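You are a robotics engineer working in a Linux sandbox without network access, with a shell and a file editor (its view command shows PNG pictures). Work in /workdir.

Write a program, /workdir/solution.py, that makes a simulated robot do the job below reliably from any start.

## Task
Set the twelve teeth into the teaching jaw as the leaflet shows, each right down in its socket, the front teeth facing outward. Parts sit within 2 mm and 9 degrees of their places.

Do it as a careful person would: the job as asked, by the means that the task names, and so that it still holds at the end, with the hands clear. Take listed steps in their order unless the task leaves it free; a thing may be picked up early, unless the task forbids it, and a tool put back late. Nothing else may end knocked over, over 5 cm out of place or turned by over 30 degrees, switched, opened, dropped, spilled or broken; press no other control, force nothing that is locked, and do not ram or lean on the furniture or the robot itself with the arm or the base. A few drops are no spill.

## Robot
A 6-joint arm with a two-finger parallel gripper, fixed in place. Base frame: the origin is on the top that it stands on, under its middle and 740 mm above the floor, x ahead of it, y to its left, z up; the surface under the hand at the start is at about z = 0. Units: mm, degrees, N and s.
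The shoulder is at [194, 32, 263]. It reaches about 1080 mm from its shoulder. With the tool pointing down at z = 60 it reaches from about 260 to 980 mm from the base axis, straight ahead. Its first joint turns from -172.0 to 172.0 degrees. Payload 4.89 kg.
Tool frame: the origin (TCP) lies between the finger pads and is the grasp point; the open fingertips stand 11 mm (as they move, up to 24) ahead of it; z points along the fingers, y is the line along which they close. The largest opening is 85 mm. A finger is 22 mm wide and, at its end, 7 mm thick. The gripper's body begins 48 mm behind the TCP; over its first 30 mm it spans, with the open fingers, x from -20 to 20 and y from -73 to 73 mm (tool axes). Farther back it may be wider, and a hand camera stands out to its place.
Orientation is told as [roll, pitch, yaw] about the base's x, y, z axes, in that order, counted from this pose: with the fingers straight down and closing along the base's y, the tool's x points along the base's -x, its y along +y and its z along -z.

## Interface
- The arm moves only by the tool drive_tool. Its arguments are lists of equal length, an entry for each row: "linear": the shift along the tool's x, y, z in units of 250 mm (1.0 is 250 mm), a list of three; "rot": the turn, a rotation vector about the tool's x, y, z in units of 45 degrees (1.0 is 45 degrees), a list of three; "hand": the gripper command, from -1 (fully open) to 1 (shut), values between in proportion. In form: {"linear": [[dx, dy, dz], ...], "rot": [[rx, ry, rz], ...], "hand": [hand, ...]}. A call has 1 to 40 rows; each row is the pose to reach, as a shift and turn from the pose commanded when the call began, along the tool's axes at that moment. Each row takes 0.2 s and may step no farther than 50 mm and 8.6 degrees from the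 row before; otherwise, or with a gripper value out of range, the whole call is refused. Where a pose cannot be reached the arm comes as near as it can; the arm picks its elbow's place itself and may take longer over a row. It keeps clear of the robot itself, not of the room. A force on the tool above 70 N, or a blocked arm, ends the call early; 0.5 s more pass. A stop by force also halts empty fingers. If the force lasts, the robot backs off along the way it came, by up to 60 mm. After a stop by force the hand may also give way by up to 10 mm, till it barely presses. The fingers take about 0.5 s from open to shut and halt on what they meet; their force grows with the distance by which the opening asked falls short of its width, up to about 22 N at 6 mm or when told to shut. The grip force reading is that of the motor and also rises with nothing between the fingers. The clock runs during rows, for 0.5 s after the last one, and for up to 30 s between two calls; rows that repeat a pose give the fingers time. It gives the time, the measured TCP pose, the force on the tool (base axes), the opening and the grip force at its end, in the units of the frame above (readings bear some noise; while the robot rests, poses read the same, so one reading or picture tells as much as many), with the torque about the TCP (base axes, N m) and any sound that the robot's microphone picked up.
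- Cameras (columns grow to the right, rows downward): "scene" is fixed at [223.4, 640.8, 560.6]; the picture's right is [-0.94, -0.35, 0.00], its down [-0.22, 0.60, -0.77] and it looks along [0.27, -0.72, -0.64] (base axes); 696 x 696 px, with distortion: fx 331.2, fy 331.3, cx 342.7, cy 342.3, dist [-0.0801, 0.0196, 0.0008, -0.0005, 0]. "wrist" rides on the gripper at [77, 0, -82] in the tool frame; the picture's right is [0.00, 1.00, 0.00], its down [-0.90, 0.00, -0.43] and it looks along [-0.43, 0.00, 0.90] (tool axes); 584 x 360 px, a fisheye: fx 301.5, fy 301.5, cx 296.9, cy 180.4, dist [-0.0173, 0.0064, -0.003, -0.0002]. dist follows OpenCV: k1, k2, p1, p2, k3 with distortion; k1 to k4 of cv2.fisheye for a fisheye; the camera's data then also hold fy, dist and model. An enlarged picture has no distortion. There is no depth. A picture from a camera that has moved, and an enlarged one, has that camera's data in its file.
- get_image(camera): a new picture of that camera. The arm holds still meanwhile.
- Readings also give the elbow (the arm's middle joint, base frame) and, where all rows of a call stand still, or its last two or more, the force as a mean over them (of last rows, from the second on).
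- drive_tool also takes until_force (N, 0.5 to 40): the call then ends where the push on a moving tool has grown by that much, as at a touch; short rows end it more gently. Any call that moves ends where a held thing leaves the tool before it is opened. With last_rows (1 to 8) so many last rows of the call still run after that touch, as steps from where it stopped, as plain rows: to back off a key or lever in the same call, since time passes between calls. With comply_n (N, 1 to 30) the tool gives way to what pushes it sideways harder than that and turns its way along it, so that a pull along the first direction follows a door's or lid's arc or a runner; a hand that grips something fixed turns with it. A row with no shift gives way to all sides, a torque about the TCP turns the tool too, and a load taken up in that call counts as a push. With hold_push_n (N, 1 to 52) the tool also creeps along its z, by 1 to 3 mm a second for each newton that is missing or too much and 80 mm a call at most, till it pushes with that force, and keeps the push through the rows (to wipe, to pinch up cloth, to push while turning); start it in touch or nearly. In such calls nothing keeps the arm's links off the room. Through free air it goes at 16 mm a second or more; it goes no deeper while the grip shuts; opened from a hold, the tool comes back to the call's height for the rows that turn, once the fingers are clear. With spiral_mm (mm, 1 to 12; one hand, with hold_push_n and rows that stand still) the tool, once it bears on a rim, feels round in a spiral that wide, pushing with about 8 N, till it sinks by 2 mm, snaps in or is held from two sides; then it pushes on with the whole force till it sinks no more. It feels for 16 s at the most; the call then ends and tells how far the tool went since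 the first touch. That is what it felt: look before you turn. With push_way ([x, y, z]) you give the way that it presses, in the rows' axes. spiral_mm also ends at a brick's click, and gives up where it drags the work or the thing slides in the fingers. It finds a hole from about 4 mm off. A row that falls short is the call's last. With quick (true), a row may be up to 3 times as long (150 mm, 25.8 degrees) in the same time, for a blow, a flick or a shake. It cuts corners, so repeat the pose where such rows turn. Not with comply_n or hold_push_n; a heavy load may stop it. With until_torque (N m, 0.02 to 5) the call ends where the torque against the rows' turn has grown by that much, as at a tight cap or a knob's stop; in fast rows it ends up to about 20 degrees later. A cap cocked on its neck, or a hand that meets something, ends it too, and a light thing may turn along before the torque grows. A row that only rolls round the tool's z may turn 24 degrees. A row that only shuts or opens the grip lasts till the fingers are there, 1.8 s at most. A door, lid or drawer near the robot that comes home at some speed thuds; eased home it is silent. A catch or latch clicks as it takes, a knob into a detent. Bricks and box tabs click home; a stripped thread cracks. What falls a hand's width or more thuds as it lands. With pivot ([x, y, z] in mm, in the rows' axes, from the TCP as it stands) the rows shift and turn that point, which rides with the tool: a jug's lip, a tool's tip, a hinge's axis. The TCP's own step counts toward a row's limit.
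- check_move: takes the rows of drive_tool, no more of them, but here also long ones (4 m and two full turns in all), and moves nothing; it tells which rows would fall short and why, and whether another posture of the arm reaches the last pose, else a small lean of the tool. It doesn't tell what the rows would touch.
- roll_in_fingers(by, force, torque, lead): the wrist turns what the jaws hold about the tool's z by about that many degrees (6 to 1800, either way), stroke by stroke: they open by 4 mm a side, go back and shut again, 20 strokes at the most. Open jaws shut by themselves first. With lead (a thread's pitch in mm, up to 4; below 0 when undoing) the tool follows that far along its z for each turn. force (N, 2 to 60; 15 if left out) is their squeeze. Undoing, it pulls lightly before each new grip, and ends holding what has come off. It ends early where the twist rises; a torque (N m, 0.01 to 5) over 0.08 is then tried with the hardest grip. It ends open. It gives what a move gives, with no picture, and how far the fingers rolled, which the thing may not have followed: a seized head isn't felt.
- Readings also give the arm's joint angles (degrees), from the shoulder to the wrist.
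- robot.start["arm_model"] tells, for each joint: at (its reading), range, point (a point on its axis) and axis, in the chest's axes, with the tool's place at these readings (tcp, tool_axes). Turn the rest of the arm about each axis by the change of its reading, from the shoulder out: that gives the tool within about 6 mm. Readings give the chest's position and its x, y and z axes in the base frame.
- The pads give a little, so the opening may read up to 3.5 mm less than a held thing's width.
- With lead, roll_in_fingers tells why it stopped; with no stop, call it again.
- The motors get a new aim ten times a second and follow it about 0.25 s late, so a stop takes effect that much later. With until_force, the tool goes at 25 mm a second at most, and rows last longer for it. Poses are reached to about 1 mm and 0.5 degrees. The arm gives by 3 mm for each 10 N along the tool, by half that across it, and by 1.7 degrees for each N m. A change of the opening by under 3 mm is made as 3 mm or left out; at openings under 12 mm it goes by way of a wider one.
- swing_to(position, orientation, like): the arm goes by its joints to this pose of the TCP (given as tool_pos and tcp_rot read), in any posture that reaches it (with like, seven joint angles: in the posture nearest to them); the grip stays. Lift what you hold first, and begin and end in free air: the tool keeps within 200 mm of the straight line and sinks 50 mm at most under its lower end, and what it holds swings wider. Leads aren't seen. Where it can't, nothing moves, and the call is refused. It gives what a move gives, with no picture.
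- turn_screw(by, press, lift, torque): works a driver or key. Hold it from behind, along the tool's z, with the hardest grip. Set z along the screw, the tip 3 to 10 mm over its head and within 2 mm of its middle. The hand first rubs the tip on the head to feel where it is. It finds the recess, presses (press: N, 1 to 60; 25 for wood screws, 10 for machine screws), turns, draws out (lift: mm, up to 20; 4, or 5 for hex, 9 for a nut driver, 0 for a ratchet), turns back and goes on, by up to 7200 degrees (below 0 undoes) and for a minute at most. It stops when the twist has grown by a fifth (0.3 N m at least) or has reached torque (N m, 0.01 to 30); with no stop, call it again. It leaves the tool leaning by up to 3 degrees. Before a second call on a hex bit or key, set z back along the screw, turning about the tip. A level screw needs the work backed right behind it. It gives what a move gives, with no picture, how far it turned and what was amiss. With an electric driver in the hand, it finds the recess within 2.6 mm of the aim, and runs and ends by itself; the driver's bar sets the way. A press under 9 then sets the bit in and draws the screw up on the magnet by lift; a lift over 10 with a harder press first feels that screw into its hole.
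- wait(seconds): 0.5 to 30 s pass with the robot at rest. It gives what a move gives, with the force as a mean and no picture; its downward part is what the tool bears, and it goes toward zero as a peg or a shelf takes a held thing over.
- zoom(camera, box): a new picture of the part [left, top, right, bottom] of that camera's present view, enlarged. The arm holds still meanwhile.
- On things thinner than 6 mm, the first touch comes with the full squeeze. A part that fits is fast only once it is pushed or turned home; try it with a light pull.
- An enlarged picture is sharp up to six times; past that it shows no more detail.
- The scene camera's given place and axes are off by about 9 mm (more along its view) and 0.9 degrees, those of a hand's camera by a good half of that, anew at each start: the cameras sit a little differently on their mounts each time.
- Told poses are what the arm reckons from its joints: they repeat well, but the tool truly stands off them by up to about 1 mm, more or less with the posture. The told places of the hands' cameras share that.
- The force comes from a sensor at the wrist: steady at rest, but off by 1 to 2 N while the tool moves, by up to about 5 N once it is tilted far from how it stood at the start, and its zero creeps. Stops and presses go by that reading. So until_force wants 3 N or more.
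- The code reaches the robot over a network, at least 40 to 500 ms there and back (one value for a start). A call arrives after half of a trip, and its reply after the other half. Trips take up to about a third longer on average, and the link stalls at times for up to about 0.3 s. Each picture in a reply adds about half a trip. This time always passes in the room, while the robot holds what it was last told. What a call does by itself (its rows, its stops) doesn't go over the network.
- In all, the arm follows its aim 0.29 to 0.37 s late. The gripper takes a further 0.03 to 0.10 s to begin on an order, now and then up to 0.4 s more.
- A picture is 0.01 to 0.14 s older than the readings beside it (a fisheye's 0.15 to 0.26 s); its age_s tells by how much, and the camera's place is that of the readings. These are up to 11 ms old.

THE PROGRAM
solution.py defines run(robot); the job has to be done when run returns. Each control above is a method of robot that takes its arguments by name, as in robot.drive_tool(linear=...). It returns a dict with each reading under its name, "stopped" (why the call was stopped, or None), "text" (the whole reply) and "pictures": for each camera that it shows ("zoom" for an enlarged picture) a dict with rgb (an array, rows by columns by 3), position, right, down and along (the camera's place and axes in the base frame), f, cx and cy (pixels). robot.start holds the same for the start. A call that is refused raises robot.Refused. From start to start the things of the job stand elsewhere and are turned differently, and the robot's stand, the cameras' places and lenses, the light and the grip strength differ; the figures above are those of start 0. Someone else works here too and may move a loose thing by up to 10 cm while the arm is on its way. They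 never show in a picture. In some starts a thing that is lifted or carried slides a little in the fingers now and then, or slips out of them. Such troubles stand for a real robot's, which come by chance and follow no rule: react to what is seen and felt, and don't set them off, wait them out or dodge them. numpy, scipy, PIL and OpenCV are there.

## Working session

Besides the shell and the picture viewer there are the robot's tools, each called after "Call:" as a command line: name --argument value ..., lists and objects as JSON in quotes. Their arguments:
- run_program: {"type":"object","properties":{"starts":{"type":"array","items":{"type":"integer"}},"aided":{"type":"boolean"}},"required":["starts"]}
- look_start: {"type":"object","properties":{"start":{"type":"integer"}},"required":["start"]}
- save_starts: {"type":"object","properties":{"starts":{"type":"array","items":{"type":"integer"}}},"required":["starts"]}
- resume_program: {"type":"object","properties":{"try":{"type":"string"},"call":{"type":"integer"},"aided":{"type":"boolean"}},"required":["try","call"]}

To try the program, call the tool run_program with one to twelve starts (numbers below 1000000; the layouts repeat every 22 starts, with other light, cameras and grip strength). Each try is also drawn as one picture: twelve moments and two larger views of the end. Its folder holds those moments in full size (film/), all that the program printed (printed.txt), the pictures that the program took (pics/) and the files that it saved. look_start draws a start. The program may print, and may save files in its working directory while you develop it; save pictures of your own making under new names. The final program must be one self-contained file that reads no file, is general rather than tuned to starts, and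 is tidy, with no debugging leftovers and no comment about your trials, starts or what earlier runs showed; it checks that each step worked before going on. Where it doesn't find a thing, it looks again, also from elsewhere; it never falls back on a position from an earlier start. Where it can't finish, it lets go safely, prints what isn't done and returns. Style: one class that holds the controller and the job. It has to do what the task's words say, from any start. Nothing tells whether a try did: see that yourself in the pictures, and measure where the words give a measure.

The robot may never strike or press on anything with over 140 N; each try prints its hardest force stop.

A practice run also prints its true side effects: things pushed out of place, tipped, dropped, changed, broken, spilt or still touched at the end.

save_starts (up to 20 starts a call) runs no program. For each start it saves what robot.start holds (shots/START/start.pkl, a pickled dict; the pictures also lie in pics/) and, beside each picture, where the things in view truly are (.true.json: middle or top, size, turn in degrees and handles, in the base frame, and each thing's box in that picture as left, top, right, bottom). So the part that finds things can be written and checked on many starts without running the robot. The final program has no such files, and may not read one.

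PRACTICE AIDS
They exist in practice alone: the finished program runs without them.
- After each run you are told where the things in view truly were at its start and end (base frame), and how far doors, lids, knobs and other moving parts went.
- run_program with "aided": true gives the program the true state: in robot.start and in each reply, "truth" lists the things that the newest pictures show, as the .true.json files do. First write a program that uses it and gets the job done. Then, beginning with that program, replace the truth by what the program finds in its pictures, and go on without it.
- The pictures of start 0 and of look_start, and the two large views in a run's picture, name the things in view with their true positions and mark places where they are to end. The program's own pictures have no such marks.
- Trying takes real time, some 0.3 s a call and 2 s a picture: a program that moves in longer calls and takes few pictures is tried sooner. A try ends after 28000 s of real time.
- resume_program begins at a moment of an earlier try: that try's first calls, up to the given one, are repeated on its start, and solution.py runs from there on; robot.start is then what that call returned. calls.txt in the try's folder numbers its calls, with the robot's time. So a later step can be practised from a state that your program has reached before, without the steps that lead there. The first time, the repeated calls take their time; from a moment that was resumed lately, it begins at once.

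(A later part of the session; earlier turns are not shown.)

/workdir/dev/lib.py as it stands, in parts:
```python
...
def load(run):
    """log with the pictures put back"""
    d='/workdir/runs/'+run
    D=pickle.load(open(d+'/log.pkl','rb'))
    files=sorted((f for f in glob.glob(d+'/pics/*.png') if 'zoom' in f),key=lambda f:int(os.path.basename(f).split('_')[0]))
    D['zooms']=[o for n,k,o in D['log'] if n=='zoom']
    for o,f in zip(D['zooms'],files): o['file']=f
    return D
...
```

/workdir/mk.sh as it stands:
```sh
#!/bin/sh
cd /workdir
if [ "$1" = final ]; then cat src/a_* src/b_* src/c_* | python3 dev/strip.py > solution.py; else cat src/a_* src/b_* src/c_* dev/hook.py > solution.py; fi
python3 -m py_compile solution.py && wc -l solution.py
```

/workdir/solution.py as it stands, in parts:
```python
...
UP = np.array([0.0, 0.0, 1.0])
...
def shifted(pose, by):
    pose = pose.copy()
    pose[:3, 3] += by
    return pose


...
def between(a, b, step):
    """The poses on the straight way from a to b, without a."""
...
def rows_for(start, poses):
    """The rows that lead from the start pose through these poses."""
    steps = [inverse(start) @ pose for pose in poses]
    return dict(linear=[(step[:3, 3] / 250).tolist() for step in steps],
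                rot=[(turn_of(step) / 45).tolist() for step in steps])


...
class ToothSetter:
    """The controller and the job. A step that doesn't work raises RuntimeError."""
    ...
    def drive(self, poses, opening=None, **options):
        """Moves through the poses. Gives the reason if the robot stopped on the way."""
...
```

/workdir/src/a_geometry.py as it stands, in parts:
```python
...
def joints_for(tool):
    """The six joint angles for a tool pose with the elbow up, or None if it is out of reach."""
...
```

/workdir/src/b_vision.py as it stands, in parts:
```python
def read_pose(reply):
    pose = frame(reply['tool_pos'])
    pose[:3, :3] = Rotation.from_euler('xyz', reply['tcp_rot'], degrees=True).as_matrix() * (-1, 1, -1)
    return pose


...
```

```bash
cd /workdir && sed -n 481,800p src/c_job.py
```

```text
    def open_spots(self):
        """Free points of the table, best first: within easy reach, and well away from its edge."""
        solids = [body for body in self.solids() if body.corners[:, 2].max() > self.board[2, 3] + 5]
        points = [place(self.board, (x, y, 0)) for x in range(-450, 451, 25) for y in range(-260, 261, 20)]
        return sorted(points, key=lambda point: 0.15 * abs(length((point - SHOULDER)[:2]) - 520) +
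                      0.05 * length(point - self.jaw[:3, 3]) - 4 * headroom(point, solids) -
                      0.6 * min(self.inland(point), 250))

    def table_seats(self, kind, attitude=None):
        """Seats in the open, for a tooth in its resting poses or, failing those, in a given attitude."""
        spot = self.open_spots()[0]
        turns = resting_turns(kind) + ([] if attitude is None else [(attitude, 100)])
        return [seat_at(flat(*spot, yaw) @ grounded(kind, turn), 0, STAGE_COST + cost, 1)
                for turn, cost in turns for yaw in range(0, 360, 30)]

    def plan(self, tooth, seats, stages=None, limit=math.inf):
        """The best grip for taking a tooth to one of the seats, with the ways there, or None.

        With stages, only seats count from which so many more moves lead to a socket.
        """
        kind, options, solids = tooth.kind, grips(tooth.kind), self.solids(tooth)
        tools = tooth.pose @ options.poses
        tilt = tilt_of(tools)
        effort = options.costs + 0.25 * tilt + 15 * sum(resemble(tools, tool) for tool in self.failed_grips)
        above = place(tooth.pose, options.tips)[..., 2].min(1) - self.board[2, 3]
        usable = np.flatnonzero((tilt < STEEPEST) & (above > LEAST_ROOM))
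        pairs = []
        for number, seat in enumerate(seats):
            seat_tilt = tilt_of(seat.pose @ options.poses[usable])
            above = place(seat.pose, options.tips[usable])[..., 2].min(1) - place(
                seat.pose, tooth_shape(kind).points)[:, 2].min() - seat.depth
            costs = effort[usable] + seat.cost + (0.6 if seat.socket else 0.25) * seat_tilt
            fine = (seat_tilt < STEEPEST) & (above > LEAST_ROOM)
            pairs += zip(costs[fine], usable[fine], itertools.repeat(number))
        take = lru_cache(None)(lambda index: self.passage(
            kind, tooth.pose, options.poses[index], options.widths[index], solids, (13, 8, 5)))
        onward = lru_cache(None)(lambda number: self.cost_from(kind, seats[number], stages))
        best = None
        for cost, index, number in sorted(pairs):
            if cost > limit - 2:
                break
            grip, width, seat = options.poses[index], options.widths[index], seats[number]
            if joint_slack(joints_for(seat.pose @ grip)) < 2 * SLACK or not take(index):
                continue
            cost += take(index).cost
            leave = cost < limit - 2 and self.passage(kind, seat.pose, grip, width, solids, (6,))
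            if leave and cost + leave.cost < limit:
                cost += leave.cost + onward(number) - seat.cost
                if cost < limit:
                    best, limit = Record(tooth=tooth, width=width, take=take(index), seat=seat, cost=cost), cost
        return best

    def cost_from(self, kind, seat, stages):
        if seat.socket or stages is None:
            return seat.cost
        plan = self.plan_stage(Record(kind=kind, pose=shifted(seat.pose, -seat.short * UP)), stages)
        return STAGE_COST + plan.cost if plan else math.inf

    def plan_stage(self, tooth, stages):
        """The first of at most so many moves that bring a tooth to its socket."""
        seats = self.socket_seats(tooth.kind) + (self.hole_seats(tooth.kind, tooth) if stages > 1 else [])
        plan = self.plan(tooth, seats, stages - 1)
        if stages > 2 and (plan is None or plan.cost > 100):
            limit = plan.cost - STAGE_COST if plan else math.inf
            return self.plan(tooth, self.table_seats(tooth.kind, tooth.pose), stages - 1, limit) or plan
        return plan

    def next_move(self, kind):
        """The easiest move that brings a tooth of this kind on, or into the open, or takes a neighbour away."""
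        wanted = sorted(self.loose_teeth(kind),
                        key=lambda tooth: sum(gap(tool, tooth.pose)[0] < 60 for tool in self.failed_grips))
        for tooth in wanted:
            plan = self.plan_stage(tooth, 3)
            if plan:
                return plan
        for tooth in wanted:
            if all(gap(tooth.pose, spot, TOOTH_MIDDLE)[0] > 40 for spot in self.laid_out):
                plan = self.plan(tooth, self.table_seats(kind, tooth.pose))
                if plan:
                    return plan
        for tooth, other in itertools.product(wanted, self.loose_teeth(*TEETH)):
            if other is not tooth and gap(tooth.pose, other.pose, TOOTH_MIDDLE)[0] < 70:
                plan = (self.plan(other, [seat for seat in self.hole_seats(other.kind)
                                          if gap(seat.pose, tooth.pose)[0] > 100]) or
                        self.plan(other, self.table_seats(other.kind)))
                if plan:
                    return plan
        return None

    def ways_out(self, tooth):
        """Level directions in which to shift a tooth, those towards open ground and not yet tried first."""
        body, middle = carried(tooth.pose, tooth_shape(tooth.kind).balls), place(tooth.pose, TOOTH_MIDDLE)
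        around = [other for other in self.solids(tooth) if other.corners[:, 2].max() > lowest(body) + 3]

        def openness(way):
            return (sum(clearance(body + (*(step * way), 0), around, 40) / step for step in (3, 10, 20, 35)) -
                    0.02 * max(200, abs(length((middle + 35 * way - SHOULDER)[:2]) - 600)) +
                    0.02 * headroom(middle + 50 * way + 30 * UP, self.card + self.stand) -
                    3 * sum(way @ old > 0.8 for start, old in self.nudges if length(start - middle) < 8))

        return sorted((flat(0, 0, 0, yaw)[:3, 0] for yaw in range(0, 360, 20)), key=openness, reverse=True)

    def draws(self, tooth, ways, usable):
        """Tool poses with the open fingers on both sides of a tooth, each with the opening and the shift to make."""
        body, middle = carried(tooth.pose, tooth_shape(tooth.kind).balls), place(tooth.pose, TOOTH_MIDDLE)
        for way, stance in itertools.product(ways, usable):
            opening = 2 * abs((body[:, :3] - middle) @ stance[:3, 1]).max() + 8
            height = lowest(body) + 2.5 - lowest(carried(stance, hand_shape(0).balls))
            if abs(stance[2, 1]) < 0.1 and height < middle[2] + 4:
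                yield shifted(stance, (*(middle + 10 * stance[:3, 2])[:2], height)), opening, 60 * way

    def pushes(self, tooth, ways, usable):
        """Tool poses with the shut fingers behind a tooth, each with the opening and the shift to make."""
        body, solids = carried(tooth.pose, tooth_shape(tooth.kind).balls), self.solids()
        aims = place(tooth.pose, [TOOTH_MIDDLE, (0, 0, 8), (0, 0, 42)])
        for way, aim, height in itertools.product(ways, aims, lowest(body) + np.array([2.5, 7, 14])):
            met = body[(abs(np.cross(body[:, :3] - aim, way)[:, 2]) < 7) & (body[:, 2] > height + 4), :3]
            for behind in (9, 13, 18) if len(met) else ():
                x, y, _ = aim + way * (((met - aim) @ way).min() - behind)
                if clearance(balls_at((x, y, height + 6), 6), solids) > TIGHT_ROOM:
                    for stance in usable:
                        tool = shifted(stance, (x, y, height - lowest(carried(stance, hand_shape(0).balls))))
                        yield tool, 0, (behind + 22) * way

    def plan_nudge(self, tooth):
        """Ways for the fingers to draw or push a tooth towards open ground, or None."""
        solids, middle, ways = self.solids(tooth), place(tooth.pose, TOOTH_MIDDLE), self.ways_out(tooth)
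        usable = [stance for stance in stances() if self.arm_slack(shifted(stance, middle)) > 0]
        options = self.pushes(tooth, ways[:14], usable)
        if all(length(start - middle) > 8 for start, _ in self.nudges) and headroom(middle, self.stand) < 30:
            options = itertools.chain(self.draws(tooth, ways[:5], usable), options)
        for tool, opening, shift in options:
            hand = hand_shape(round(opening)).balls
            down = self.way_up(tool, hand, solids + tooth.solids)
            up = down and down.room > TIGHT_ROOM and self.way_up(shifted(tool, shift), hand, solids)
            if up:
                return Record(down=down.corners, up=up.corners, opening=opening, start=middle, way=unit(shift))
        return None

    # Handling

    def feel_along(self, corners, force=4):
        """Goes gently through the corners. False if something was in the way."""
        way = along([self.tool] + corners, 5)
        return not self.drive(way + way[-1:], until_force=force)

    def set_opening(self, opening):
        self.drive([self.tool] * 3, opening)

    def back_out(self, corners):
        """Follows a way up into free air, shifted to where the tool is."""
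        offset = self.tool @ inverse(corners[0])
        way = along([offset @ corner for corner in corners], 10)
        self.follow(way + way[-1:])

    def grip(self, plan):
        tooth, take = plan.tooth, plan.take
        self.travel(take.empty[-1])
        self.set_opening(take.opening)
        view = self.picture(place(tooth.pose, TOOTH_MIDDLE), 45)
        fit = fit_tooth(tooth.kind, tooth.pose, [view], self.solids(tooth), (2.5, 1.6, 1),
                        (0.5, 0.5, 0.5, 1, 1, 2), play=0.01)
        distance, turn = gap(fit.pose, tooth.pose, TOOTH_MIDDLE)
        self.note('hover', tooth.kind, fit.score, distance, turn, fit.count)
        if fit.score < 0.35 or distance > 2.5 or turn > 8:
            raise RuntimeError(f'the {tooth.kind} is not where it was')
        correction = fit.pose @ inverse(tooth.pose)
        way = [correction @ corner for corner in take.empty]
        self.feel_along(way[::-1])
        if gap(self.tool, way[0])[0] > 2.2:
            self.back_out([self.tool] + [corner for corner in way if corner[2, 3] > self.tool[2, 3] + 3])
            raise RuntimeError(f'the fingers touched something on their way to the {tooth.kind}')
        self.set_opening(0)
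        self.forget(tooth)
        self.note('grip', self.reading['opening'], plan.width, gap(self.tool, way[0]), self.reading['ft_force'])
        if abs(self.reading['opening'] + 0.5 - plan.width) > 5:
            self.set_opening(take.opening)
            self.back_out(way)
            raise RuntimeError(f'the fingers did not close on the {tooth.kind} as planned')
        self.held = Record(kind=tooth.kind, in_tool=inverse(self.tool) @ fit.pose)

    def nudge(self, plan):
        self.note('nudge', plan.down[0][:3, 3], plan.up[0][:3, 3], tilt_of(plan.down[0]))
        self.nudges.append((plan.start, plan.way))
        self.travel(plan.down[-1])
        self.set_opening(plan.opening)
        if self.feel_along(plan.down[::-1]):
            self.set_opening(0)
            self.feel_along(plan.up[:1])
            self.set_opening(plan.opening)
        self.back_out(plan.up)

    def still_held(self):
        return self.reading['opening'] > 4

    def measure_held(self, view):
        """Finds how the tooth sits in the fingers."""
        held, solids = self.held, self.solids()
        if not self.still_held():
            raise RuntimeError(f'the {held.kind} has slipped out of the fingers')
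        expected = self.tool @ held.in_tool
        fit = fit_tooth(held.kind, expected, [view], solids, (1.8, 1.3, 1), [0.15] * 3 + [0.5] * 3, play=0.01)
        pads = self.tool @ frame((0, 0, 17))
        starts = [shifted(pads @ frame(turn=(0, swung, 0)) @ inverse(pads) @ expected @ flat(0, 0, 0, roll), -sag * UP)
                  for swung in (0, -15, 15, -35, 35) for roll in (0, -25, 25) for sag in (0, 4, 8)]
        slid = max((fit_tooth(held.kind, start, [view], solids, (4, 2.5, 1.6, 1), (0.4, 0.4, 0.8, 4, 4, 5), play=0.01)
                    for start in starts[:None if fit.score < 0.55 else 2]),
                   key=lambda fit: fit.score - 0.004 * sum(gap(fit.pose, expected, TOOTH_MIDDLE)))
        self.note('slid', slid.score, gap(slid.pose, expected, TOOTH_MIDDLE), expected=expected)
        if slid.score > fit.score + 0.12:
            fit = slid
        self.note('held', fit.score, fit.score, fit.count, place(inverse(expected) @ fit.pose, TOOTH_MIDDLE) - TOOTH_MIDDLE,
                  turn_of(inverse(expected) @ fit.pose), pose=fit.pose)
        if fit.score < 0.3:
            raise RuntimeError(f'the {held.kind} in the fingers cannot be made out')
        held.in_tool = inverse(self.tool) @ fit.pose

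    def held_solids(self):
        return moved(tooth_shape(self.held.kind).solids, self.tool @ self.held.in_tool) if self.held else []

    def check_jaw(self, *views):
        """Refines the jaw's pose by views. False if it is not where it was."""
        solids = self.jaw_solids[-3:] + self.held_solids() + [
            body for tooth in self.teeth for body in moved(tooth_shape(tooth.kind).solids, tooth.pose)]
        fit = align(self.jaw_outline, self.jaw, views, solids, (3, 2, 1.4, 1), (0.5, 0.5, 0.001, 0.001, 0.001, 0.3))
        self.note('jaw', fit.score, fit.count, (inverse(self.jaw) @ fit.pose)[:3, 3], yaw_of(inverse(self.jaw) @ fit.pose))
        if fit.score > 0.4:
            self.set_jaw(fit.pose)
        return fit.score > 0.4

    def find_jaw(self):
        """Finds the jaw again, wherever it has gone."""
        views = []
        for _ in range(3):
            views.append(self.look(self.jaw[:3, 3], 230, 420, 0, views))
            views[-1].hand += self.held_solids()
            jaw, score = match_jaw(views[-1:], self.jaw, 200, 2, range(0, 360, 4))
            if score > 0.2:
                self.set_jaw(jaw)
                view = self.look(place(jaw, JAW_MIDDLE), 105, 270, 15)
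                view.hand += self.held_solids()
                self.set_jaw(match_jaw([view], jaw, 16, 1, np.arange(-6, 6.1, 0.5))[0])
                if self.check_jaw(view) and self.check_jaw(view):
                    return
        raise RuntimeError('the jaw has gone')

    def check_hole(self, seat, view):
        """Refines the board's pose, and the seat with it, by the holes in a view."""
        rims, before = board_shape().rims, self.board
        solids = [body for body in self.solids() if body.pale] + self.held_solids()
        fit = align(partial(rim_outline, rims), before, [view], solids, (3, 2, 1.4, 1),
                    (1.5, 1.5, 0.001, 0.001, 0.001, 0.1))
        self.note('hole', fit.score, fit.count, place(inverse(seat.pose) @ fit.pose @ inverse(before) @ seat.pose, (0, 0, 0)))
        if fit.score < 0.3:
            raise RuntimeError('the holder is not where it was')
        seat.pose = fit.pose @ inverse(before) @ seat.pose

    def held_passage(self, seat):
        return self.passage(self.held.kind, seat.pose, inverse(self.held.in_tool), self.reading['opening'] + 0.5,
                            self.solids(), (6, 4))

    def choose_seat(self, planned):
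        """The planned seat if the grip still suits it, or else another."""
        kind = self.held.kind
        sockets = self.socket_seats(kind) if planned.socket else []
        seats = sorted(sockets, key=lambda seat: sum(gap(seat.pose, planned.pose))) or [planned]
        for group in (lambda: seats, lambda: self.hole_seats(kind), lambda: self.table_seats(kind)):
            for seat in group():
                if tilt_of(seat.pose @ inverse(self.held.in_tool)) < STEEPEST + 8:
                    passage = self.held_passage(seat)
                    if passage:
                        return seat, passage
        raise RuntimeError(f'the {kind} cannot be set anywhere with this grip')

    def bring_over(self, seat):
        """Carries the tooth over a seat and checks both there. Gives the seat and the ways to it."""
        for _ in range(5):
            seat, passage = self.choose_seat(seat)
            self.travel(passage.loaded[-1])
            view = self.picture(place(self.tool @ self.held.in_tool, (0, 0, 0)), 70)
            self.measure_held(view)
            if seat.socket:
                before = self.jaw
                if not self.check_jaw(view):
                    self.find_jaw()
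                seat.pose = self.jaw @ inverse(before) @ seat.pose
            elif seat.depth:
                self.check_hole(seat, view)
            now = self.held_passage(seat)
            if now and max(gap(now.loaded[-1], self.tool)) < 15:
                return seat, now
        raise RuntimeError('the tooth could not be brought over its place')

    def sink(self, seat):
        """Lowers the tooth into a seat, whose walls guide the root. Gives how far it stays above the floor."""
        goal = seat.pose @ inverse(self.held.in_tool)
        above = np.clip(self.tool[2, 3] - goal[2, 3], 1, seat.depth + 3)
        way = along([self.tool, shifted(goal, above * UP), shifted(goal, (-0.8 if seat.depth else -1.8) * UP)], 2)
        self.drive(way + way[-1:], until_force=9 if seat.depth else 3.5)
        self.note('sink', (self.tool - goal)[:3, 3], str(self.reading['stopped'])[:30], self.reading['ft_force'])
        return self.tool[2, 3] - goal[2, 3]

    def put(self, seat):
        """Lowers the held tooth into a seat, or as the grip allows into another. Gives the seat and the ways to it."""
        for _ in range(3):
            seat, passage = self.bring_over(seat)
            top = passage.loaded[-1]
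            if not self.feel_along(passage.loaded[:1:-1] + [shifted(passage.loaded[1], 5 * UP)]):
                self.follow(between(self.tool, top, 10))
                continue
            if seat.depth:
                self.measure_held(self.picture(place(self.tool @ self.held.in_tool, TOOTH_MIDDLE), 40))
            if self.sink(seat) < max(seat.depth - 7, 6) or not self.still_held():
                return seat, passage
            self.back_out(passage.loaded)
        raise RuntimeError(f'the {self.held.kind} does not go in')

    def check_tooth(self, tooth, views):
        """Notes where the views show a tooth."""
```

```bash
cd /workdir && sed -n '801,$p' src/c_job.py; cat dev/hook.py dev/lib.py
```

```text
        fit = fit_tooth(tooth.kind, tooth.pose, views, self.solids(tooth), (4, 2.5, 1.6, 1), (1, 1, 1, 2, 2, 3))
        self.note('check', fit.score, fit.scores, place(inverse(tooth.home if tooth.socket else tooth.pose) @ fit.pose, TOOTH_MIDDLE) - TOOTH_MIDDLE,
                  turn_of(inverse(tooth.home if tooth.socket else tooth.pose) @ fit.pose), pose=fit.pose, kind=tooth.kind)
        if fit.score < 0.4:
            self.forget(tooth)
            raise RuntimeError(f'the {tooth.kind} is not where it was let go')
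        self.set_tooth(tooth, fit.pose)

    def let_go(self):
        """Gets the hand into free air and empty: what it holds is set down on a free part of the table."""
        rise = self.safe_height + 5 - lowest(self.hand_balls(self.tool))
        if rise > 0:
            self.drive(between(self.tool, shifted(self.tool, rise * UP), 10), until_force=15)
        if self.held and self.still_held():
            for spot, yaw in itertools.product(self.open_spots()[:4], range(0, 360, 45)):
                low = flat(*spot, yaw) @ LOOKING_DOWN @ frame((0, 0, -22))
                way = self.arm_slack(low) > SLACK and self.route(shifted(low, (self.safe_height + 50) * UP))
                if way:
                    self.follow(way)
                    self.feel_along([low], 3)
                    self.held = None
                    self.set_opening(FULL_OPENING)
                    self.follow(between(self.tool, way[-1], 15))
                    break
        else:
            self.held = None

    def withdraw(self):
        """Empties the hand and lifts it well clear of the work."""
        self.let_go()
        for height in (300, 250, 200):
            goal = shifted(self.tool, (height - self.tool[2, 3]) * UP)
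            if height > self.tool[2, 3] and self.air_slack(goal) > SLACK:
                self.travel(goal)
                return

    # The job

    def empty_sockets(self):
        return [socket for socket in jaw_shape().sockets if not any(tooth.socket is socket for tooth in self.teeth)]

    def loose_teeth(self, *kinds):
        return [tooth for tooth in self.teeth if not tooth.socket and tooth.kind in kinds]

    def attempt(self, step, *arguments):
        """Gives a step's result, or None if it ran into trouble."""
        try:
            return step(*arguments)
        except (RuntimeError, ValueError, self.robot.Refused) as trouble:
            print(f'Trouble: {trouble}.')
            return None

    def move(self, plan):
        self.note('plan', plan.tooth.kind, plan.cost, 'socket' if plan.seat.socket else plan.seat.depth, plan.width,
                  plan.take.opening, tilt_of(plan.take.empty[0]), pose=plan.tooth.pose)
        tooth, seat, passage = plan.tooth, plan.seat, plan.take
        self.grip(plan)
        if within(tooth.pose, seat.pose, IN_SOCKET):
            self.sink(seat)
        else:
            self.back_out(passage.loaded)
            seat, passage = self.put(seat)
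        self.held = None
        self.laid_out.append(seat.pose)
        self.set_opening(passage.opening)
        self.back_out(passage.empty)
        middle = place(seat.pose, (0, 0, 32))
        views = [self.picture(middle, 60)]
        views.append(self.look(middle, 60, 200, 50, views))
        self.set_tooth(tooth, shifted(seat.pose, -seat.short * UP))
        self.teeth.append(tooth)
        if seat.socket and not self.check_jaw(*views):
            raise RuntimeError('the jaw is not where it was')
        self.check_tooth(tooth, views)
        return True

    def carry_out(self, plan):
        """Makes a move; after trouble it frees the hand and finds the teeth again."""
        if not self.attempt(self.move, plan):
            self.failed_grips.append(plan.take.empty[0])
            self.forget(plan.tooth)
            self.let_go()
            below = np.append(self.tool[:2, 3], self.board[2, 3])
            self.attempt(self.check_room)
            self.find_teeth(below)

    def straighten(self):
        """Sets teeth right that lean or stand high in their sockets."""
        for tooth in [tooth for tooth in self.teeth if tooth.socket]:
            while (tooth.socket and tooth.straightened < 3 and any(tooth is other for other in self.teeth) and
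                   not within(tooth.pose, tooth.home, WELL_SEATED)):
                tooth.straightened += 1
                plan = self.plan(tooth, [seat_at(tooth.home, SOCKET_DEPTH, socket=tooth.socket)])
                if plan:
                    self.carry_out(plan)

    def review(self):
        """Measures all teeth in the jaw anew, and straightens them where needed."""
        views = []
        for lean in (15, 42, 42, 42):
            views.append(self.look(place(self.jaw, JAW_MIDDLE), 105, 260, lean, views))
        if not self.check_jaw(*views):
            self.find_jaw()
            return False
        for tooth in [tooth for tooth in self.teeth if tooth.socket]:
            self.attempt(self.check_tooth, tooth, views)
        self.straighten()
        self.find_teeth(self.jaw[:3, 3])
        return True

    def fill(self, kind):
        """Fills the sockets of one kind, trying again after troubles."""
        for _ in range(14 + 4 * sum(socket.kind == kind for socket in self.empty_sockets())):
            if not self.socket_seats(kind):
                return
            plan = self.next_move(kind)
            if plan:
                self.carry_out(plan)
                self.straighten()
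            elif not self.loosen(kind):
                return

    def loosen(self, kind):
        """Shifts a tooth that cannot be gripped as it lies, or looks for a missing one. False if neither helps."""
        for tooth in self.loose_teeth(kind):
            plan = self.plan_nudge(tooth)
            if plan:
                self.attempt(self.nudge, plan)
                self.forget(tooth)
                self.let_go()
                self.find_teeth(tooth.pose[:3, 3])
                return True
        self.teeth = [tooth for tooth in self.teeth if tooth.socket]
        self.find_teeth()
        return bool(self.next_move(kind) or any(map(self.plan_nudge, self.loose_teeth(kind))))

    def note(self, *words, **more):
        pass

    def set_teeth(self):
        self.search(self.find_things())
        self.find_teeth()
        for _ in range(3):
            for kind in TEETH:
                self.fill(kind)
            if self.attempt(self.review) and not self.empty_sockets():
                return

    def run(self):
        self.attempt(self.set_teeth)
        self.attempt(self.withdraw)
        right = [tooth.socket for tooth in self.teeth if tooth.socket and within(tooth.pose, tooth.home, TOLERANCE)]
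        missing = [socket.kind for socket in jaw_shape().sockets if not any(socket is other for other in right)]
        if missing:
            print(f'Not done, not right in their sockets: {", ".join(missing)}.')


def run(robot):
    ToothSetter(robot).run()


# ---- dev hook (not part of the final program)
import pickle, time, traceback
np.set_printoptions(precision=1, suppress=True, linewidth=200)
def yaw_of(pose):
    return math.degrees(math.atan2(pose[1, 0], pose[0, 0]))


class Proxy:
    def __init__(s, r):
        s.r = r; s.start = r.start; s.Refused = r.Refused; s.log = [('start', {}, r.start)]; s.truth = r.start.get('truth'); s.npic = 0
    def __getattr__(s, name):
        def call(**k):
            o = getattr(s.r, name)(**k)
            c = dict(o)
            if o.get('pictures'):
                c['pictures'] = {n: {a: b for a, b in p.items() if a != 'rgb'} for n, p in o['pictures'].items()}
            s.log.append((name, k, c))
            if o.get('truth') is not None: s.truth = o['truth']
            return o
        return call
def dump(job):
    return dict(board=job.board, jaw=job.jaw, leaflet=job.leaflet, table=job.table, white=job.white, error=job.mount_error, tool=job.tool,
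                teeth=[{k: v for k, v in vars(t).items() if k not in ('solids', 'socket')} for t in job.teeth])
def fmt(w):
    if isinstance(w, (float, np.floating)): return '%.2f' % w
    if isinstance(w, (tuple, list, np.ndarray)): return '(' + ' '.join(fmt(x) for x in w) + ')'
    return str(w)
def run(robot):
    p = Proxy(robot); job = ToothSetter(p); t0 = time.process_time(); notes = []; scenes = []
    def note(*w, **k):
        notes.append(dict(call=len(p.log) - 1, text=' '.join(fmt(x) for x in w), w=w, tool=job.tool, truth=p.truth, **k))
        if w[0] == 'plan': scenes.append(dump(job))
    job.note = note
    import builtins
    globals()['print'] = lambda *a: (notes.append(dict(call=len(p.log) - 1, text='PRINT ' + ' '.join(map(str, a)), w=('print',))), builtins.print(str(a[0])[:110]))
    try:
        job.run()
    except Exception:
        builtins.print(traceback.format_exc()[-700:]); notes.append(dict(call=len(p.log) - 1, text=traceback.format_exc(), w=('crash',)))
    finally:
        pickle.dump(dict(log=p.log, state=dump(job), notes=notes, scenes=scenes), open('log.pkl', 'wb'))
        open('notes.txt', 'w').write(''.join('%d %s\n' % (n['call'], n['text']) for n in notes))
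        builtins.print('cpu %.0f' % (time.process_time() - t0), 'seated', sum(bool(t.socket) for t in job.teeth))
import sys,pickle,json,glob,time
sys.path.insert(0,'/workdir/dev')
from mont import mont
for _f in sorted(glob.glob('/workdir/src/[a-c]_*.py')): exec(compile(open(_f).read(),_f,'exec'))
np.set_printoptions(precision=2,suppress=True,linewidth=160)
def things(s):
    th={}
    for c in ('scene','wrist'):
        for t in json.load(open(f'/workdir/shots/{s}/pics/000_{c}.true.json'))['things']: th[(t['name'],tuple(t['centre']))]=t
    return list(th.values())
import os
def load(run):
    """log with the pictures put back"""
    d='/workdir/runs/'+run
    D=pickle.load(open(d+'/log.pkl','rb'))
    files=sorted((f for f in glob.glob(d+'/pics/*.png') if 'zoom' in f),key=lambda f:int(os.path.basename(f).split('_')[0]))
    D['zooms']=[o for n,k,o in D['log'] if n=='zoom']
    for o,f in zip(D['zooms'],files): o['file']=f
    return D
def rgb_of(o): return cv2.imread(o['file'])[...,::-1].copy()
def view_of(o,error=np.eye(4),white=None):
    p=o['pictures']['zoom']; told=camera_pose(p)
    v=Record(told=told,camera=told@error,f=p['f'],centre=np.array([p['cx'],p['cy']]),colour=cv2.GaussianBlur(np.float32(rgb_of(o))/255,(0,0),.8),hand=[])
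    if white is not None: add_layers(v,white)
    return v
def u8(a,g=1):
    a=np.uint8(255*np.clip(a,0,1)**g); return np.ascontiguousarray(np.dstack([a]*3) if a.ndim==2 else a)
def dots(im,view,pts,col=(0,255,0),r=1):
    for p in project(view,pts)[0]:
        if abs(p).max()<1e4: cv2.circle(im,(int(round(p[0]*16)),int(round(p[1]*16))),int(r*16),col,-1,cv2.LINE_AA,4)
def yaw_of(pose):
    return math.degrees(math.atan2(pose[1, 0], pose[0, 0]))
```

Call:
save_starts --starts '[502]'

```text
shots/502: start.pkl, pics/000_scene.true.json, pics/000_wrist.true.json
```

View /workdir/runs/047_start502/film.png

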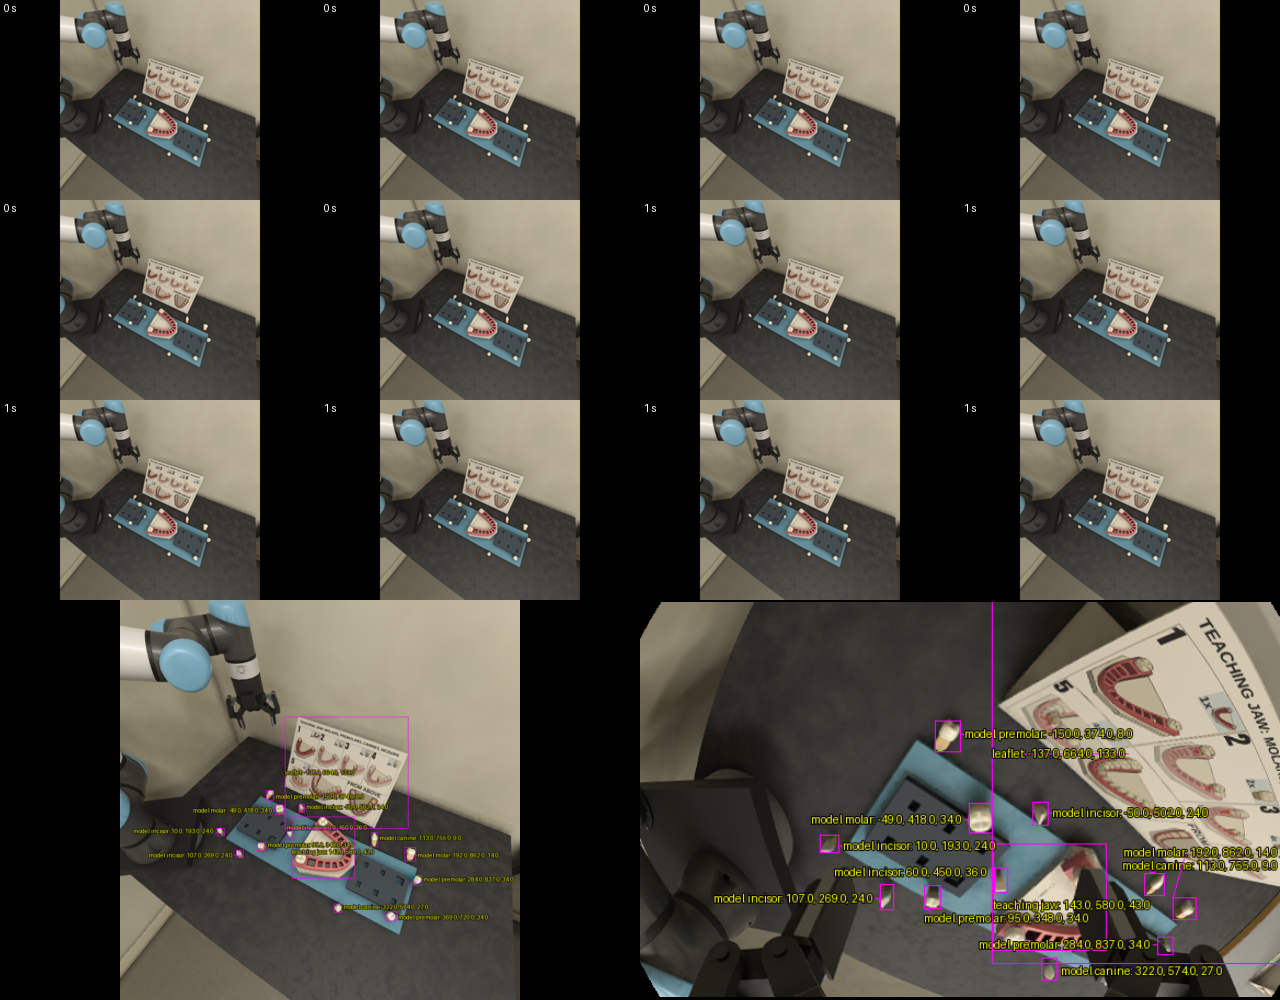

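View /workdir/runs/047_start508/film.png

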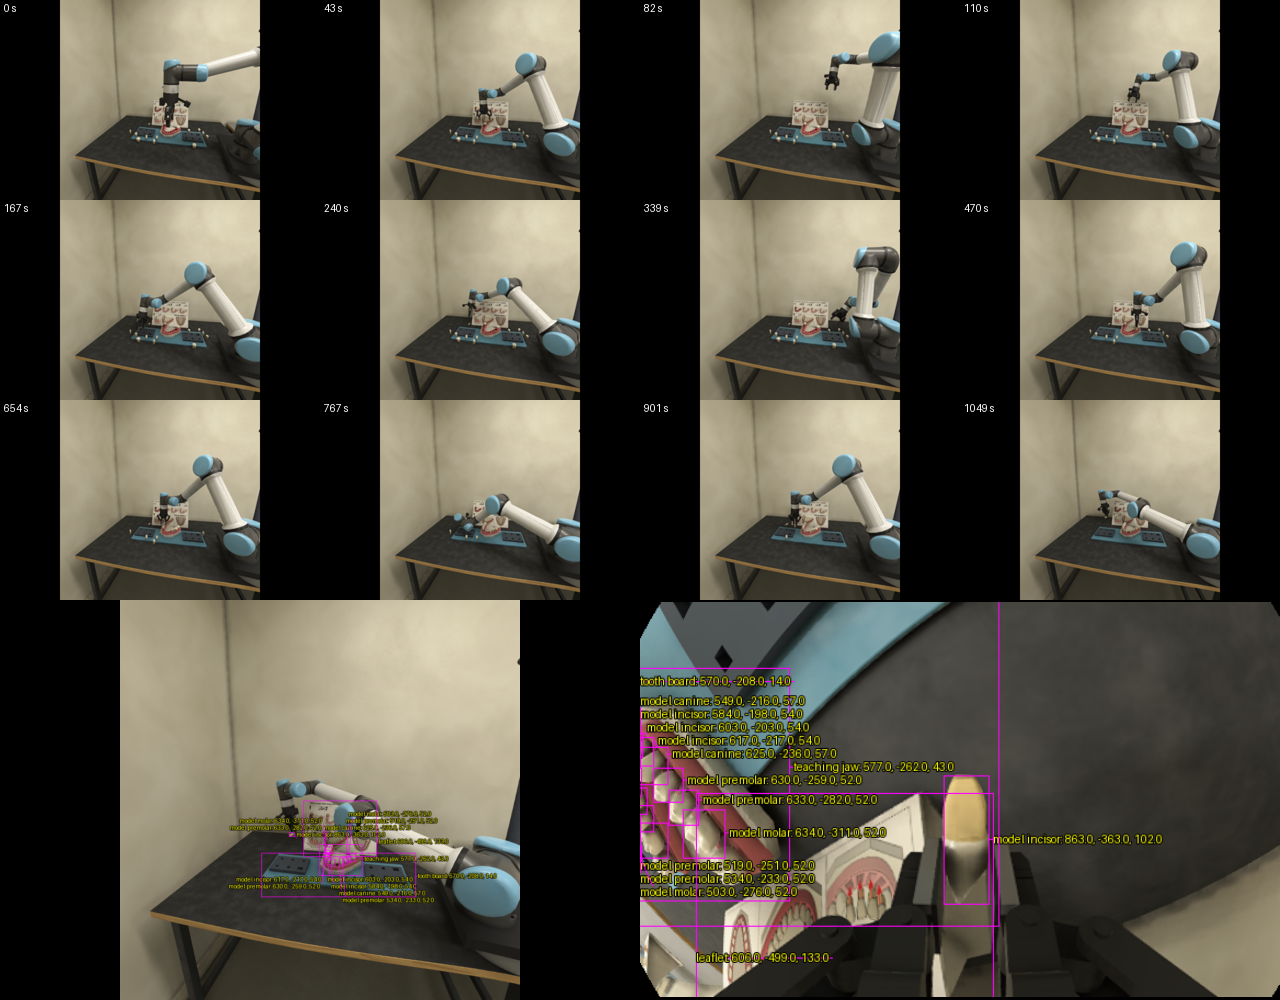

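```bash
cd /workdir && cat > /tmp/a.py <<'E'
exec(open('dev/lib.py').read())
s=pickle.load(open('shots/502/start.pkl','rb'))
print(s['text'][:900])
T=read_pose(s); print(T, joints_for(T))
# all saved starts
rows=[]
for f in glob.glob('shots/*/start.pkl'):
    s=pickle.load(open(f,'rb')); T=read_pose(s); j=np.delete(s['joint angles'],2); q=joints_for(T)
    n=int(f.split('/')[1])
    rows.append((n%22,n,T[2,3],*j, 999 if q is None else abs(q-j).max()))
rows=np.array(sorted(rows))
print(len(rows)); print(rows.min(0)); print(rows.max(0))
print(rows[rows[:,0]==18]); print(rows[rows[:,-1]>3])
E
python3 /tmp/a.py; grep -n "def rows_for" -A14 src/b_vision.py;  grep -n "def read_pose" -A10 src/b_vision.py
```

```text
time_s: 0.0
tool_pos: [-177.7, 399.9, 329.8]
tcp_rot: [0.0, 0.0, 0.0]
ft_force: [0.0, 0.0, 0.0]
ft_torque: [0.0, 0.0, 0.0]
opening: 85.0
grasp_force: 0.1
joint angles: [104.0, -4.0, 0.0, 111.1, 107.1, 90.0, 103.9]
elbow: [59.9, -30.1, 686.9]
chest position: [-0.0, -0.1, 263.2]
chest axes: [[1.0, 0.0, 0.0], [0.0, 1.0, 0.0], [0.0, 0.0, 1.0]]
[[  -1.     0.    -0.  -177.7]
 [  -0.     1.    -0.   399.9]
 [  -0.     0.    -1.   329.8]
 [   0.     0.     0.     1. ]] [103.99  -3.94 111.03 107.09  90.   103.99]
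106
[   0.      0.    258.6  -113.2   -15.2    87.1    99.3    89.9  -113.1     0.02]
[  21.   1195.    368.9   104.     18.2   128.    118.4    90.1   103.9     0.27]
[[  18.     18.    279.     94.5    18.2    93.6   111.8    90.     94.5     0.03]
 [  18.    502.    329.8   104.     -4.    111.1   107.1    90.    103.9     0.09]
 [  18.   1008.    337.5    57.5     3.    102.9   105.8    90.     57.6     0.07]
 [  18.   1030.    319.5    33.5    11.4    96.2   107.6    90.     33.5     0.06]
 [  18.   1052.    305.1    51.1     8.2   102.2   110.5    90.     51.1     0.06]]
[]
253:def rows_for(start, poses):
254-    """The rows that lead from the start pose through these poses."""
255-    steps = [inverse(start) @ pose for pose in poses]
256-    return dict(linear=[(step[:3, 3] / 250).tolist() for step in steps],
257-                rot=[(turn_of(step) / 45).tolist() for step in steps])
258-
259-
260-def add_layers(view, white):
261-    """Adds maps of how likely each pixel is to show a tooth, and to show a root."""
262-    red, green, blue = np.moveaxis(cv2.GaussianBlur(view.colour, (0, 0), 1) / white + 0.01, 2, 0)
263-    not_gum = 1 - ramp(np.log(red / green), 0.25, 0.4)
264-    yellow = np.log(green / blue)
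265-    view.root = np.float32(ramp(yellow + 0.08 * red, 0.14, 0.23) * ramp(red, 0.12, 0.2) * not_gum)
266-    view.tooth = np.float32(np.maximum(ramp(red * (1 + 5 * yellow), 0.24, 0.5) * not_gum, view.root))
267-
1:def read_pose(reply):
2-    pose = frame(reply['tool_pos'])
3-    pose[:3, :3] = Rotation.from_euler('xyz', reply['tcp_rot'], degrees=True).as_matrix() * (-1, 1, -1)
4-    return pose
5-
6-
7-def camera_pose(picture):
8-    pose = frame(picture['position'])
9-    axes = np.column_stack([picture['right'], picture['down'], picture['along']])
10-    pose[:3, :3] = Rotation.from_matrix(axes).as_matrix()
11-    return pose
```

```bash
cd /workdir && (cat src/a_* src/b_* src/c_*; cat <<'E'

def run(robot):
    j=ToothSetter(robot)
    way=between(j.tool, shifted(j.tool, (j.safe_height + 70 - j.tool[2, 3]) * UP), 30)
    print(robot.check_move(**rows_for(j.tool,way),hand=[-1]*len(way))['text'])
    print(j.drive(way)); print(j.reading['text'])
    print(j.drive(way[-1:]*2)); print(j.reading['text'])
E
) > solution.py
```

```text
(no output)
```

Call:
run_program --starts '[502]' --aided true

```text
start 502: the program ran to its end; ended at 2 s after 3 calls; force stops 0; side effects: none; picture: runs/049_start502/film.png
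truly, at the start (base frame, mm): teaching jaw middle [143.0, 580.0, 43.0], turned 143.0 degrees; model incisor middle [-50.0, 502.0, 24.0], turned -11.0 degrees; model incisor middle [107.0, 269.0, 24.0], turned 2.0 degrees; model incisor middle [60.0, 450.0, 36.0], turned 93.0 degrees; model incisor middle [10.0, 193.0, 24.0], turned -85.0 degrees; model canine middle [113.0, 755.0, 9.0], turned 5.0 degrees; model canine middle [322.0, 574.0, 27.0], turned -62.0 degrees; model premolar middle [369.0, 720.0, 34.0], turned -60.0 degrees; model premolar middle [-150.0, 374.0, 8.0], turned -37.0 degrees; model premolar middle [284.0, 837.0, 34.0], turned -143.0 degrees; model premolar middle [95.0, 348.0, 34.0], turned -15.0 degrees; model molar middle [-49.0, 418.0, 34.0], turned 10.0 degrees; model molar middle [192.0, 862.0, 14.0], turned -32.0 degrees; leaflet middle [-137.0, 664.0, 133.0], turned 52.0 degrees
truly, at the end (base frame, mm): teaching jaw middle [143.0, 580.0, 43.0], turned 143.0 degrees; model incisor middle [-50.0, 502.0, 24.0], turned -11.0 degrees; model incisor middle [107.0, 269.0, 24.0], turned 2.0 degrees; model incisor middle [60.0, 450.0, 36.0], turned 93.0 degrees; model incisor middle [10.0, 193.0, 24.0], turned -85.0 degrees; model canine middle [113.0, 755.0, 9.0], turned 5.0 degrees; model canine middle [322.0, 574.0, 27.0], turned -62.0 degrees; model premolar middle [369.0, 720.0, 34.0], turned -60.0 degrees; model premolar middle [-150.0, 374.0, 8.0], turned -37.0 degrees; model premolar middle [284.0, 837.0, 34.0], turned -143.0 degrees; model premolar middle [95.0, 348.0, 34.0], turned -15.0 degrees; model molar middle [-49.0, 418.0, 34.0], turned 10.0 degrees; model molar middle [192.0, 862.0, 14.0], turned -32.0 degrees; leaflet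 middle [-137.0, 664.0, 133.0], turned 52.0 degrees
would fall short: row 1, 2 (row 1: the arm would meet the robot's body; short by 16.0 mm and 0.0 degrees; another posture of the arm reaches the last pose)
it fell short
time_s: 1.0
tool_pos: [-177.8, 399.7, 339.2]
tcp_rot: [0.1, 0.0, 0.0]
ft_force: [0.0, 0.3, -0.2]
ft_torque: [-0.04, -0.01, 0.0]
opening: 85.0
grasp_force: 0.1
joint angles: [104.0, -4.4, 0.0, 110.0, 105.7, 90.0, 103.9]
elbow: [60.9, -32.9, 687.0]
out of reach, approached as far as the arm can: row 1 (row 1: the arm would meet the robot's body; short by 16.0 mm and 0.0 degrees)
joints allow a turn about the tool's z of: [70.0, -280.0]
chest position: [-0.0, -0.1, 263.2]
chest axes: [[1.0, 0.0, 0.0], [0.0, 1.0, 0.0], [0.0, 0.0, 1.0]]
it fell short
time_s: 2.0
tool_pos: [-177.7, 399.7, 343.1]
tcp_rot: [0.0, 0.0, 0.0]
ft_force: [0.1, 0.4, -0.3]
ft_torque: [-0.05, 0.01, -0.01]
opening: 85.0
grasp_force: 0.1
joint angles: [104.0, -4.5, 0.0, 109.5, 105.0, 90.0, 103.9]
elbow: [61.0, -34.0, 687.1]
out of reach, approached as far as the arm can: row 1 (row 1: the arm would meet the robot's body; short by 37.0 mm and 0.0 degrees)
joints allow a turn about the tool's z of: [70.0, -280.0]
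chest position: [-0.0, -0.1, 263.2]
chest axes: [[1.0, 0.0, 0.0], [0.0, 1.0, 0.0], [0.0, 0.0, 1.0]]
```

```bash
cd /workdir && ./mk.sh final; ls runs/047_start508/film | head -40; ls runs/047_start508/pics | tail -8; cat dev/harness.py; cat dev/h6.py; ls dev; sed -n 1,60p dev/bench.py
```

```text
1844 solution.py
00_0s.png
01_43s.png
02_82s.png
03_110s.png
04_167s.png
05_240s.png
06_339s.png
07_470s.png
08_654s.png
09_767s.png
10_901s.png
11_1049s.png
442_zoom.json
442_zoom.png
446_zoom.json
446_zoom.png
448_zoom.json
448_zoom.png
453_zoom.json
453_zoom.png
# usage: python3 dev/harness.py RUN SCENE 'code using j' ; builds a solution.py that starts from a stored state
import sys,pickle,subprocess
D=pickle.load(open('/workdir/runs/%s/log.pkl'%sys.argv[1],'rb')); S=D['state'] if sys.argv[2]=='end' else D['scenes'][int(sys.argv[2])]
subprocess.run(['/workdir/mk.sh'])
open('/workdir/solution.py','a').write('''
def _set(j):
    S=pickle.loads(%r)
    j.set_room(S['board'],S['leaflet'],S.get('table',S['board'])); j.set_jaw(S['jaw']); j.safe_height=S['board'][2,3]+TRAVEL_HEIGHT; j.white=S['white']; j.mount_error=S['error']
    for t in S['teeth']:
        T=Record(kind=t['kind'],straightened=0); j.set_tooth(T,t['pose']); j.teeth.append(T)
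    near=lambda x,y: min(j.teeth,key=lambda t:length(place(t.pose,TOOTH_MIDDLE)[:2]-(x,y)))
    exec(%r,dict(globals(),j=j,near=near))
ToothSetter.set_teeth=_set
'''%(pickle.dumps(S),sys.argv[3]))

W={k:v for k,v in D['log'][0][2]['pictures']['wrist'].items() if k!='rgb'}; st={k:D['log'][0][2][k] for k in('tool_pos','tcp_rot','opening')}; st['pictures']={'wrist':W}
open('/workdir/solution.py','a').write("""
_init=ToothSetter.__init__
def _init2(j,r):
    r.start=pickle.loads(%r); r.start['pictures']['wrist']['rgb']=np.zeros(%r); _init(j,r); j.reading=r.wait(seconds=0.5); j.tool=read_pose(j.reading)
ToothSetter.__init__=_init2
"""%(pickle.dumps(st),D['log'][0][2]['pictures']['wrist']['rgb'].shape))
exec(open('/workdir/dev/offl.py').read().split("if __name__")[0])
def why(j,q):
    J=joints_for(q); c,f,w,e=arm_balls(J); hand=carried(q,hand_outline()); b=j.hand_balls(q)
    print(q[:3,3].round(),J.round(),'j%.0f self %.0f %.0f upper %s furn %s low %.0f hand %s'%(joint_slack(J),ball_gap(np.vstack([hand,w]),c)-9,ball_gap(hand,f)-7,[round(clearance(c,[s],99)) for s in j.tall],[round(clearance(np.vstack([f,w,e]),[s],99)) for s in j.furniture],lowest(b)-j.safe_height,[round(clearance(b,[s],99)) for s in j.furniture]))
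if __name__=='__main__':
    D=load(sys.argv[1]); j=job_from(D,D['scenes'][0])
    for i in range(int(sys.argv[2]),int(sys.argv[3])+1):
        n,k,o=D['log'][i]
        if n!='zoom': j.reading=o; print(i,end=' '); why(j,read_pose(o))
bench.py
c_before_drag.py
c_stage1.py
calm.py
cmp.py
col.pkl
col.py
e1.py
e2.py
e3.py
e4.py
ed.py
g1.py
g2.py
g3.py
g4.py
h1.py
h2.py
h3.py
h4.py
h5.py
h6.py
h7.py
harness.py
hook.py
j1.py
j2.py
j3.py
jawfit.pkl
jawfit2.pkl
judge.py
lay.py
leaf.py
leaf2.py
lib.py
margins.py
mkq.py
mont.py
nop.py
nud.py
nudge_test.txt
offl.py
q0.pkl
q1.pkl
q321.py
q321b.py
q321c.py
replay.py
rest.pkl
rest.py
rest2.py
room.py
routes.py
rows.py
scene.py
scene2.py
scenes.pkl
show.py
slips.py
stage.out
stage.py
strip.py
sum.py
t1.py
toothfit.pkl
xlib.py
exec(open('/workdir/dev/offl.py').read().split("if __name__")[0])
Q=pickle.load(open('/workdir/dev/q0.pkl','rb'))+pickle.load(open('/workdir/dev/q1.pkl','rb'))
ld=lru_cache(2)(load)
def setup(q):
    D=ld(q['run']); j=job_from(D,D['scenes'][q['k']]); j.reading=dict(opening=q['opening']); j.tool=q['start']; j.held=q['held']
    if j.held: j.forget(min(j.teeth,key=lambda t:gap(t.pose,q['pose'])[0]))
    return j
def test(i):
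    global detour
    q=Q[i]; j=setup(q); used=[]; d0=detour
    def d1(*a,**k): used.append(1); return d0(*a,**k)
    detour=d1; t=time.time(); w=j.route(q['goal']); t=time.time()-t; detour=d0
    if not w: return (i,q['run'],bool(j.held),'FAIL',round(t,1)),True
    P=np.array([j.tool]+w)[:,:3,3]; e=(np.array(TABLE)-abs(place(inverse(j.table),P)[:,:2])).min(1)
    r=(i,q['run'],bool(j.held),'detour' if used else '',len(w),'z',round(P[:,2].max()),'edge',round(e[0]),round(e.min()),round(e[-1]),round(t,1))
    return r, bool(used) or (j.held is not None and (P[:,2].max()>200 or e.min()<min(e[0],e[-1],220)-30))
if __name__=='__main__':
    ids=[int(a) for a in sys.argv[1:]] or range(len(Q)); hard=[]
    for i in ids:
        r,h=test(i)
        if h or sys.argv[1:]: print(*r); hard.append(i)
    print(len(ids),*hard)
```

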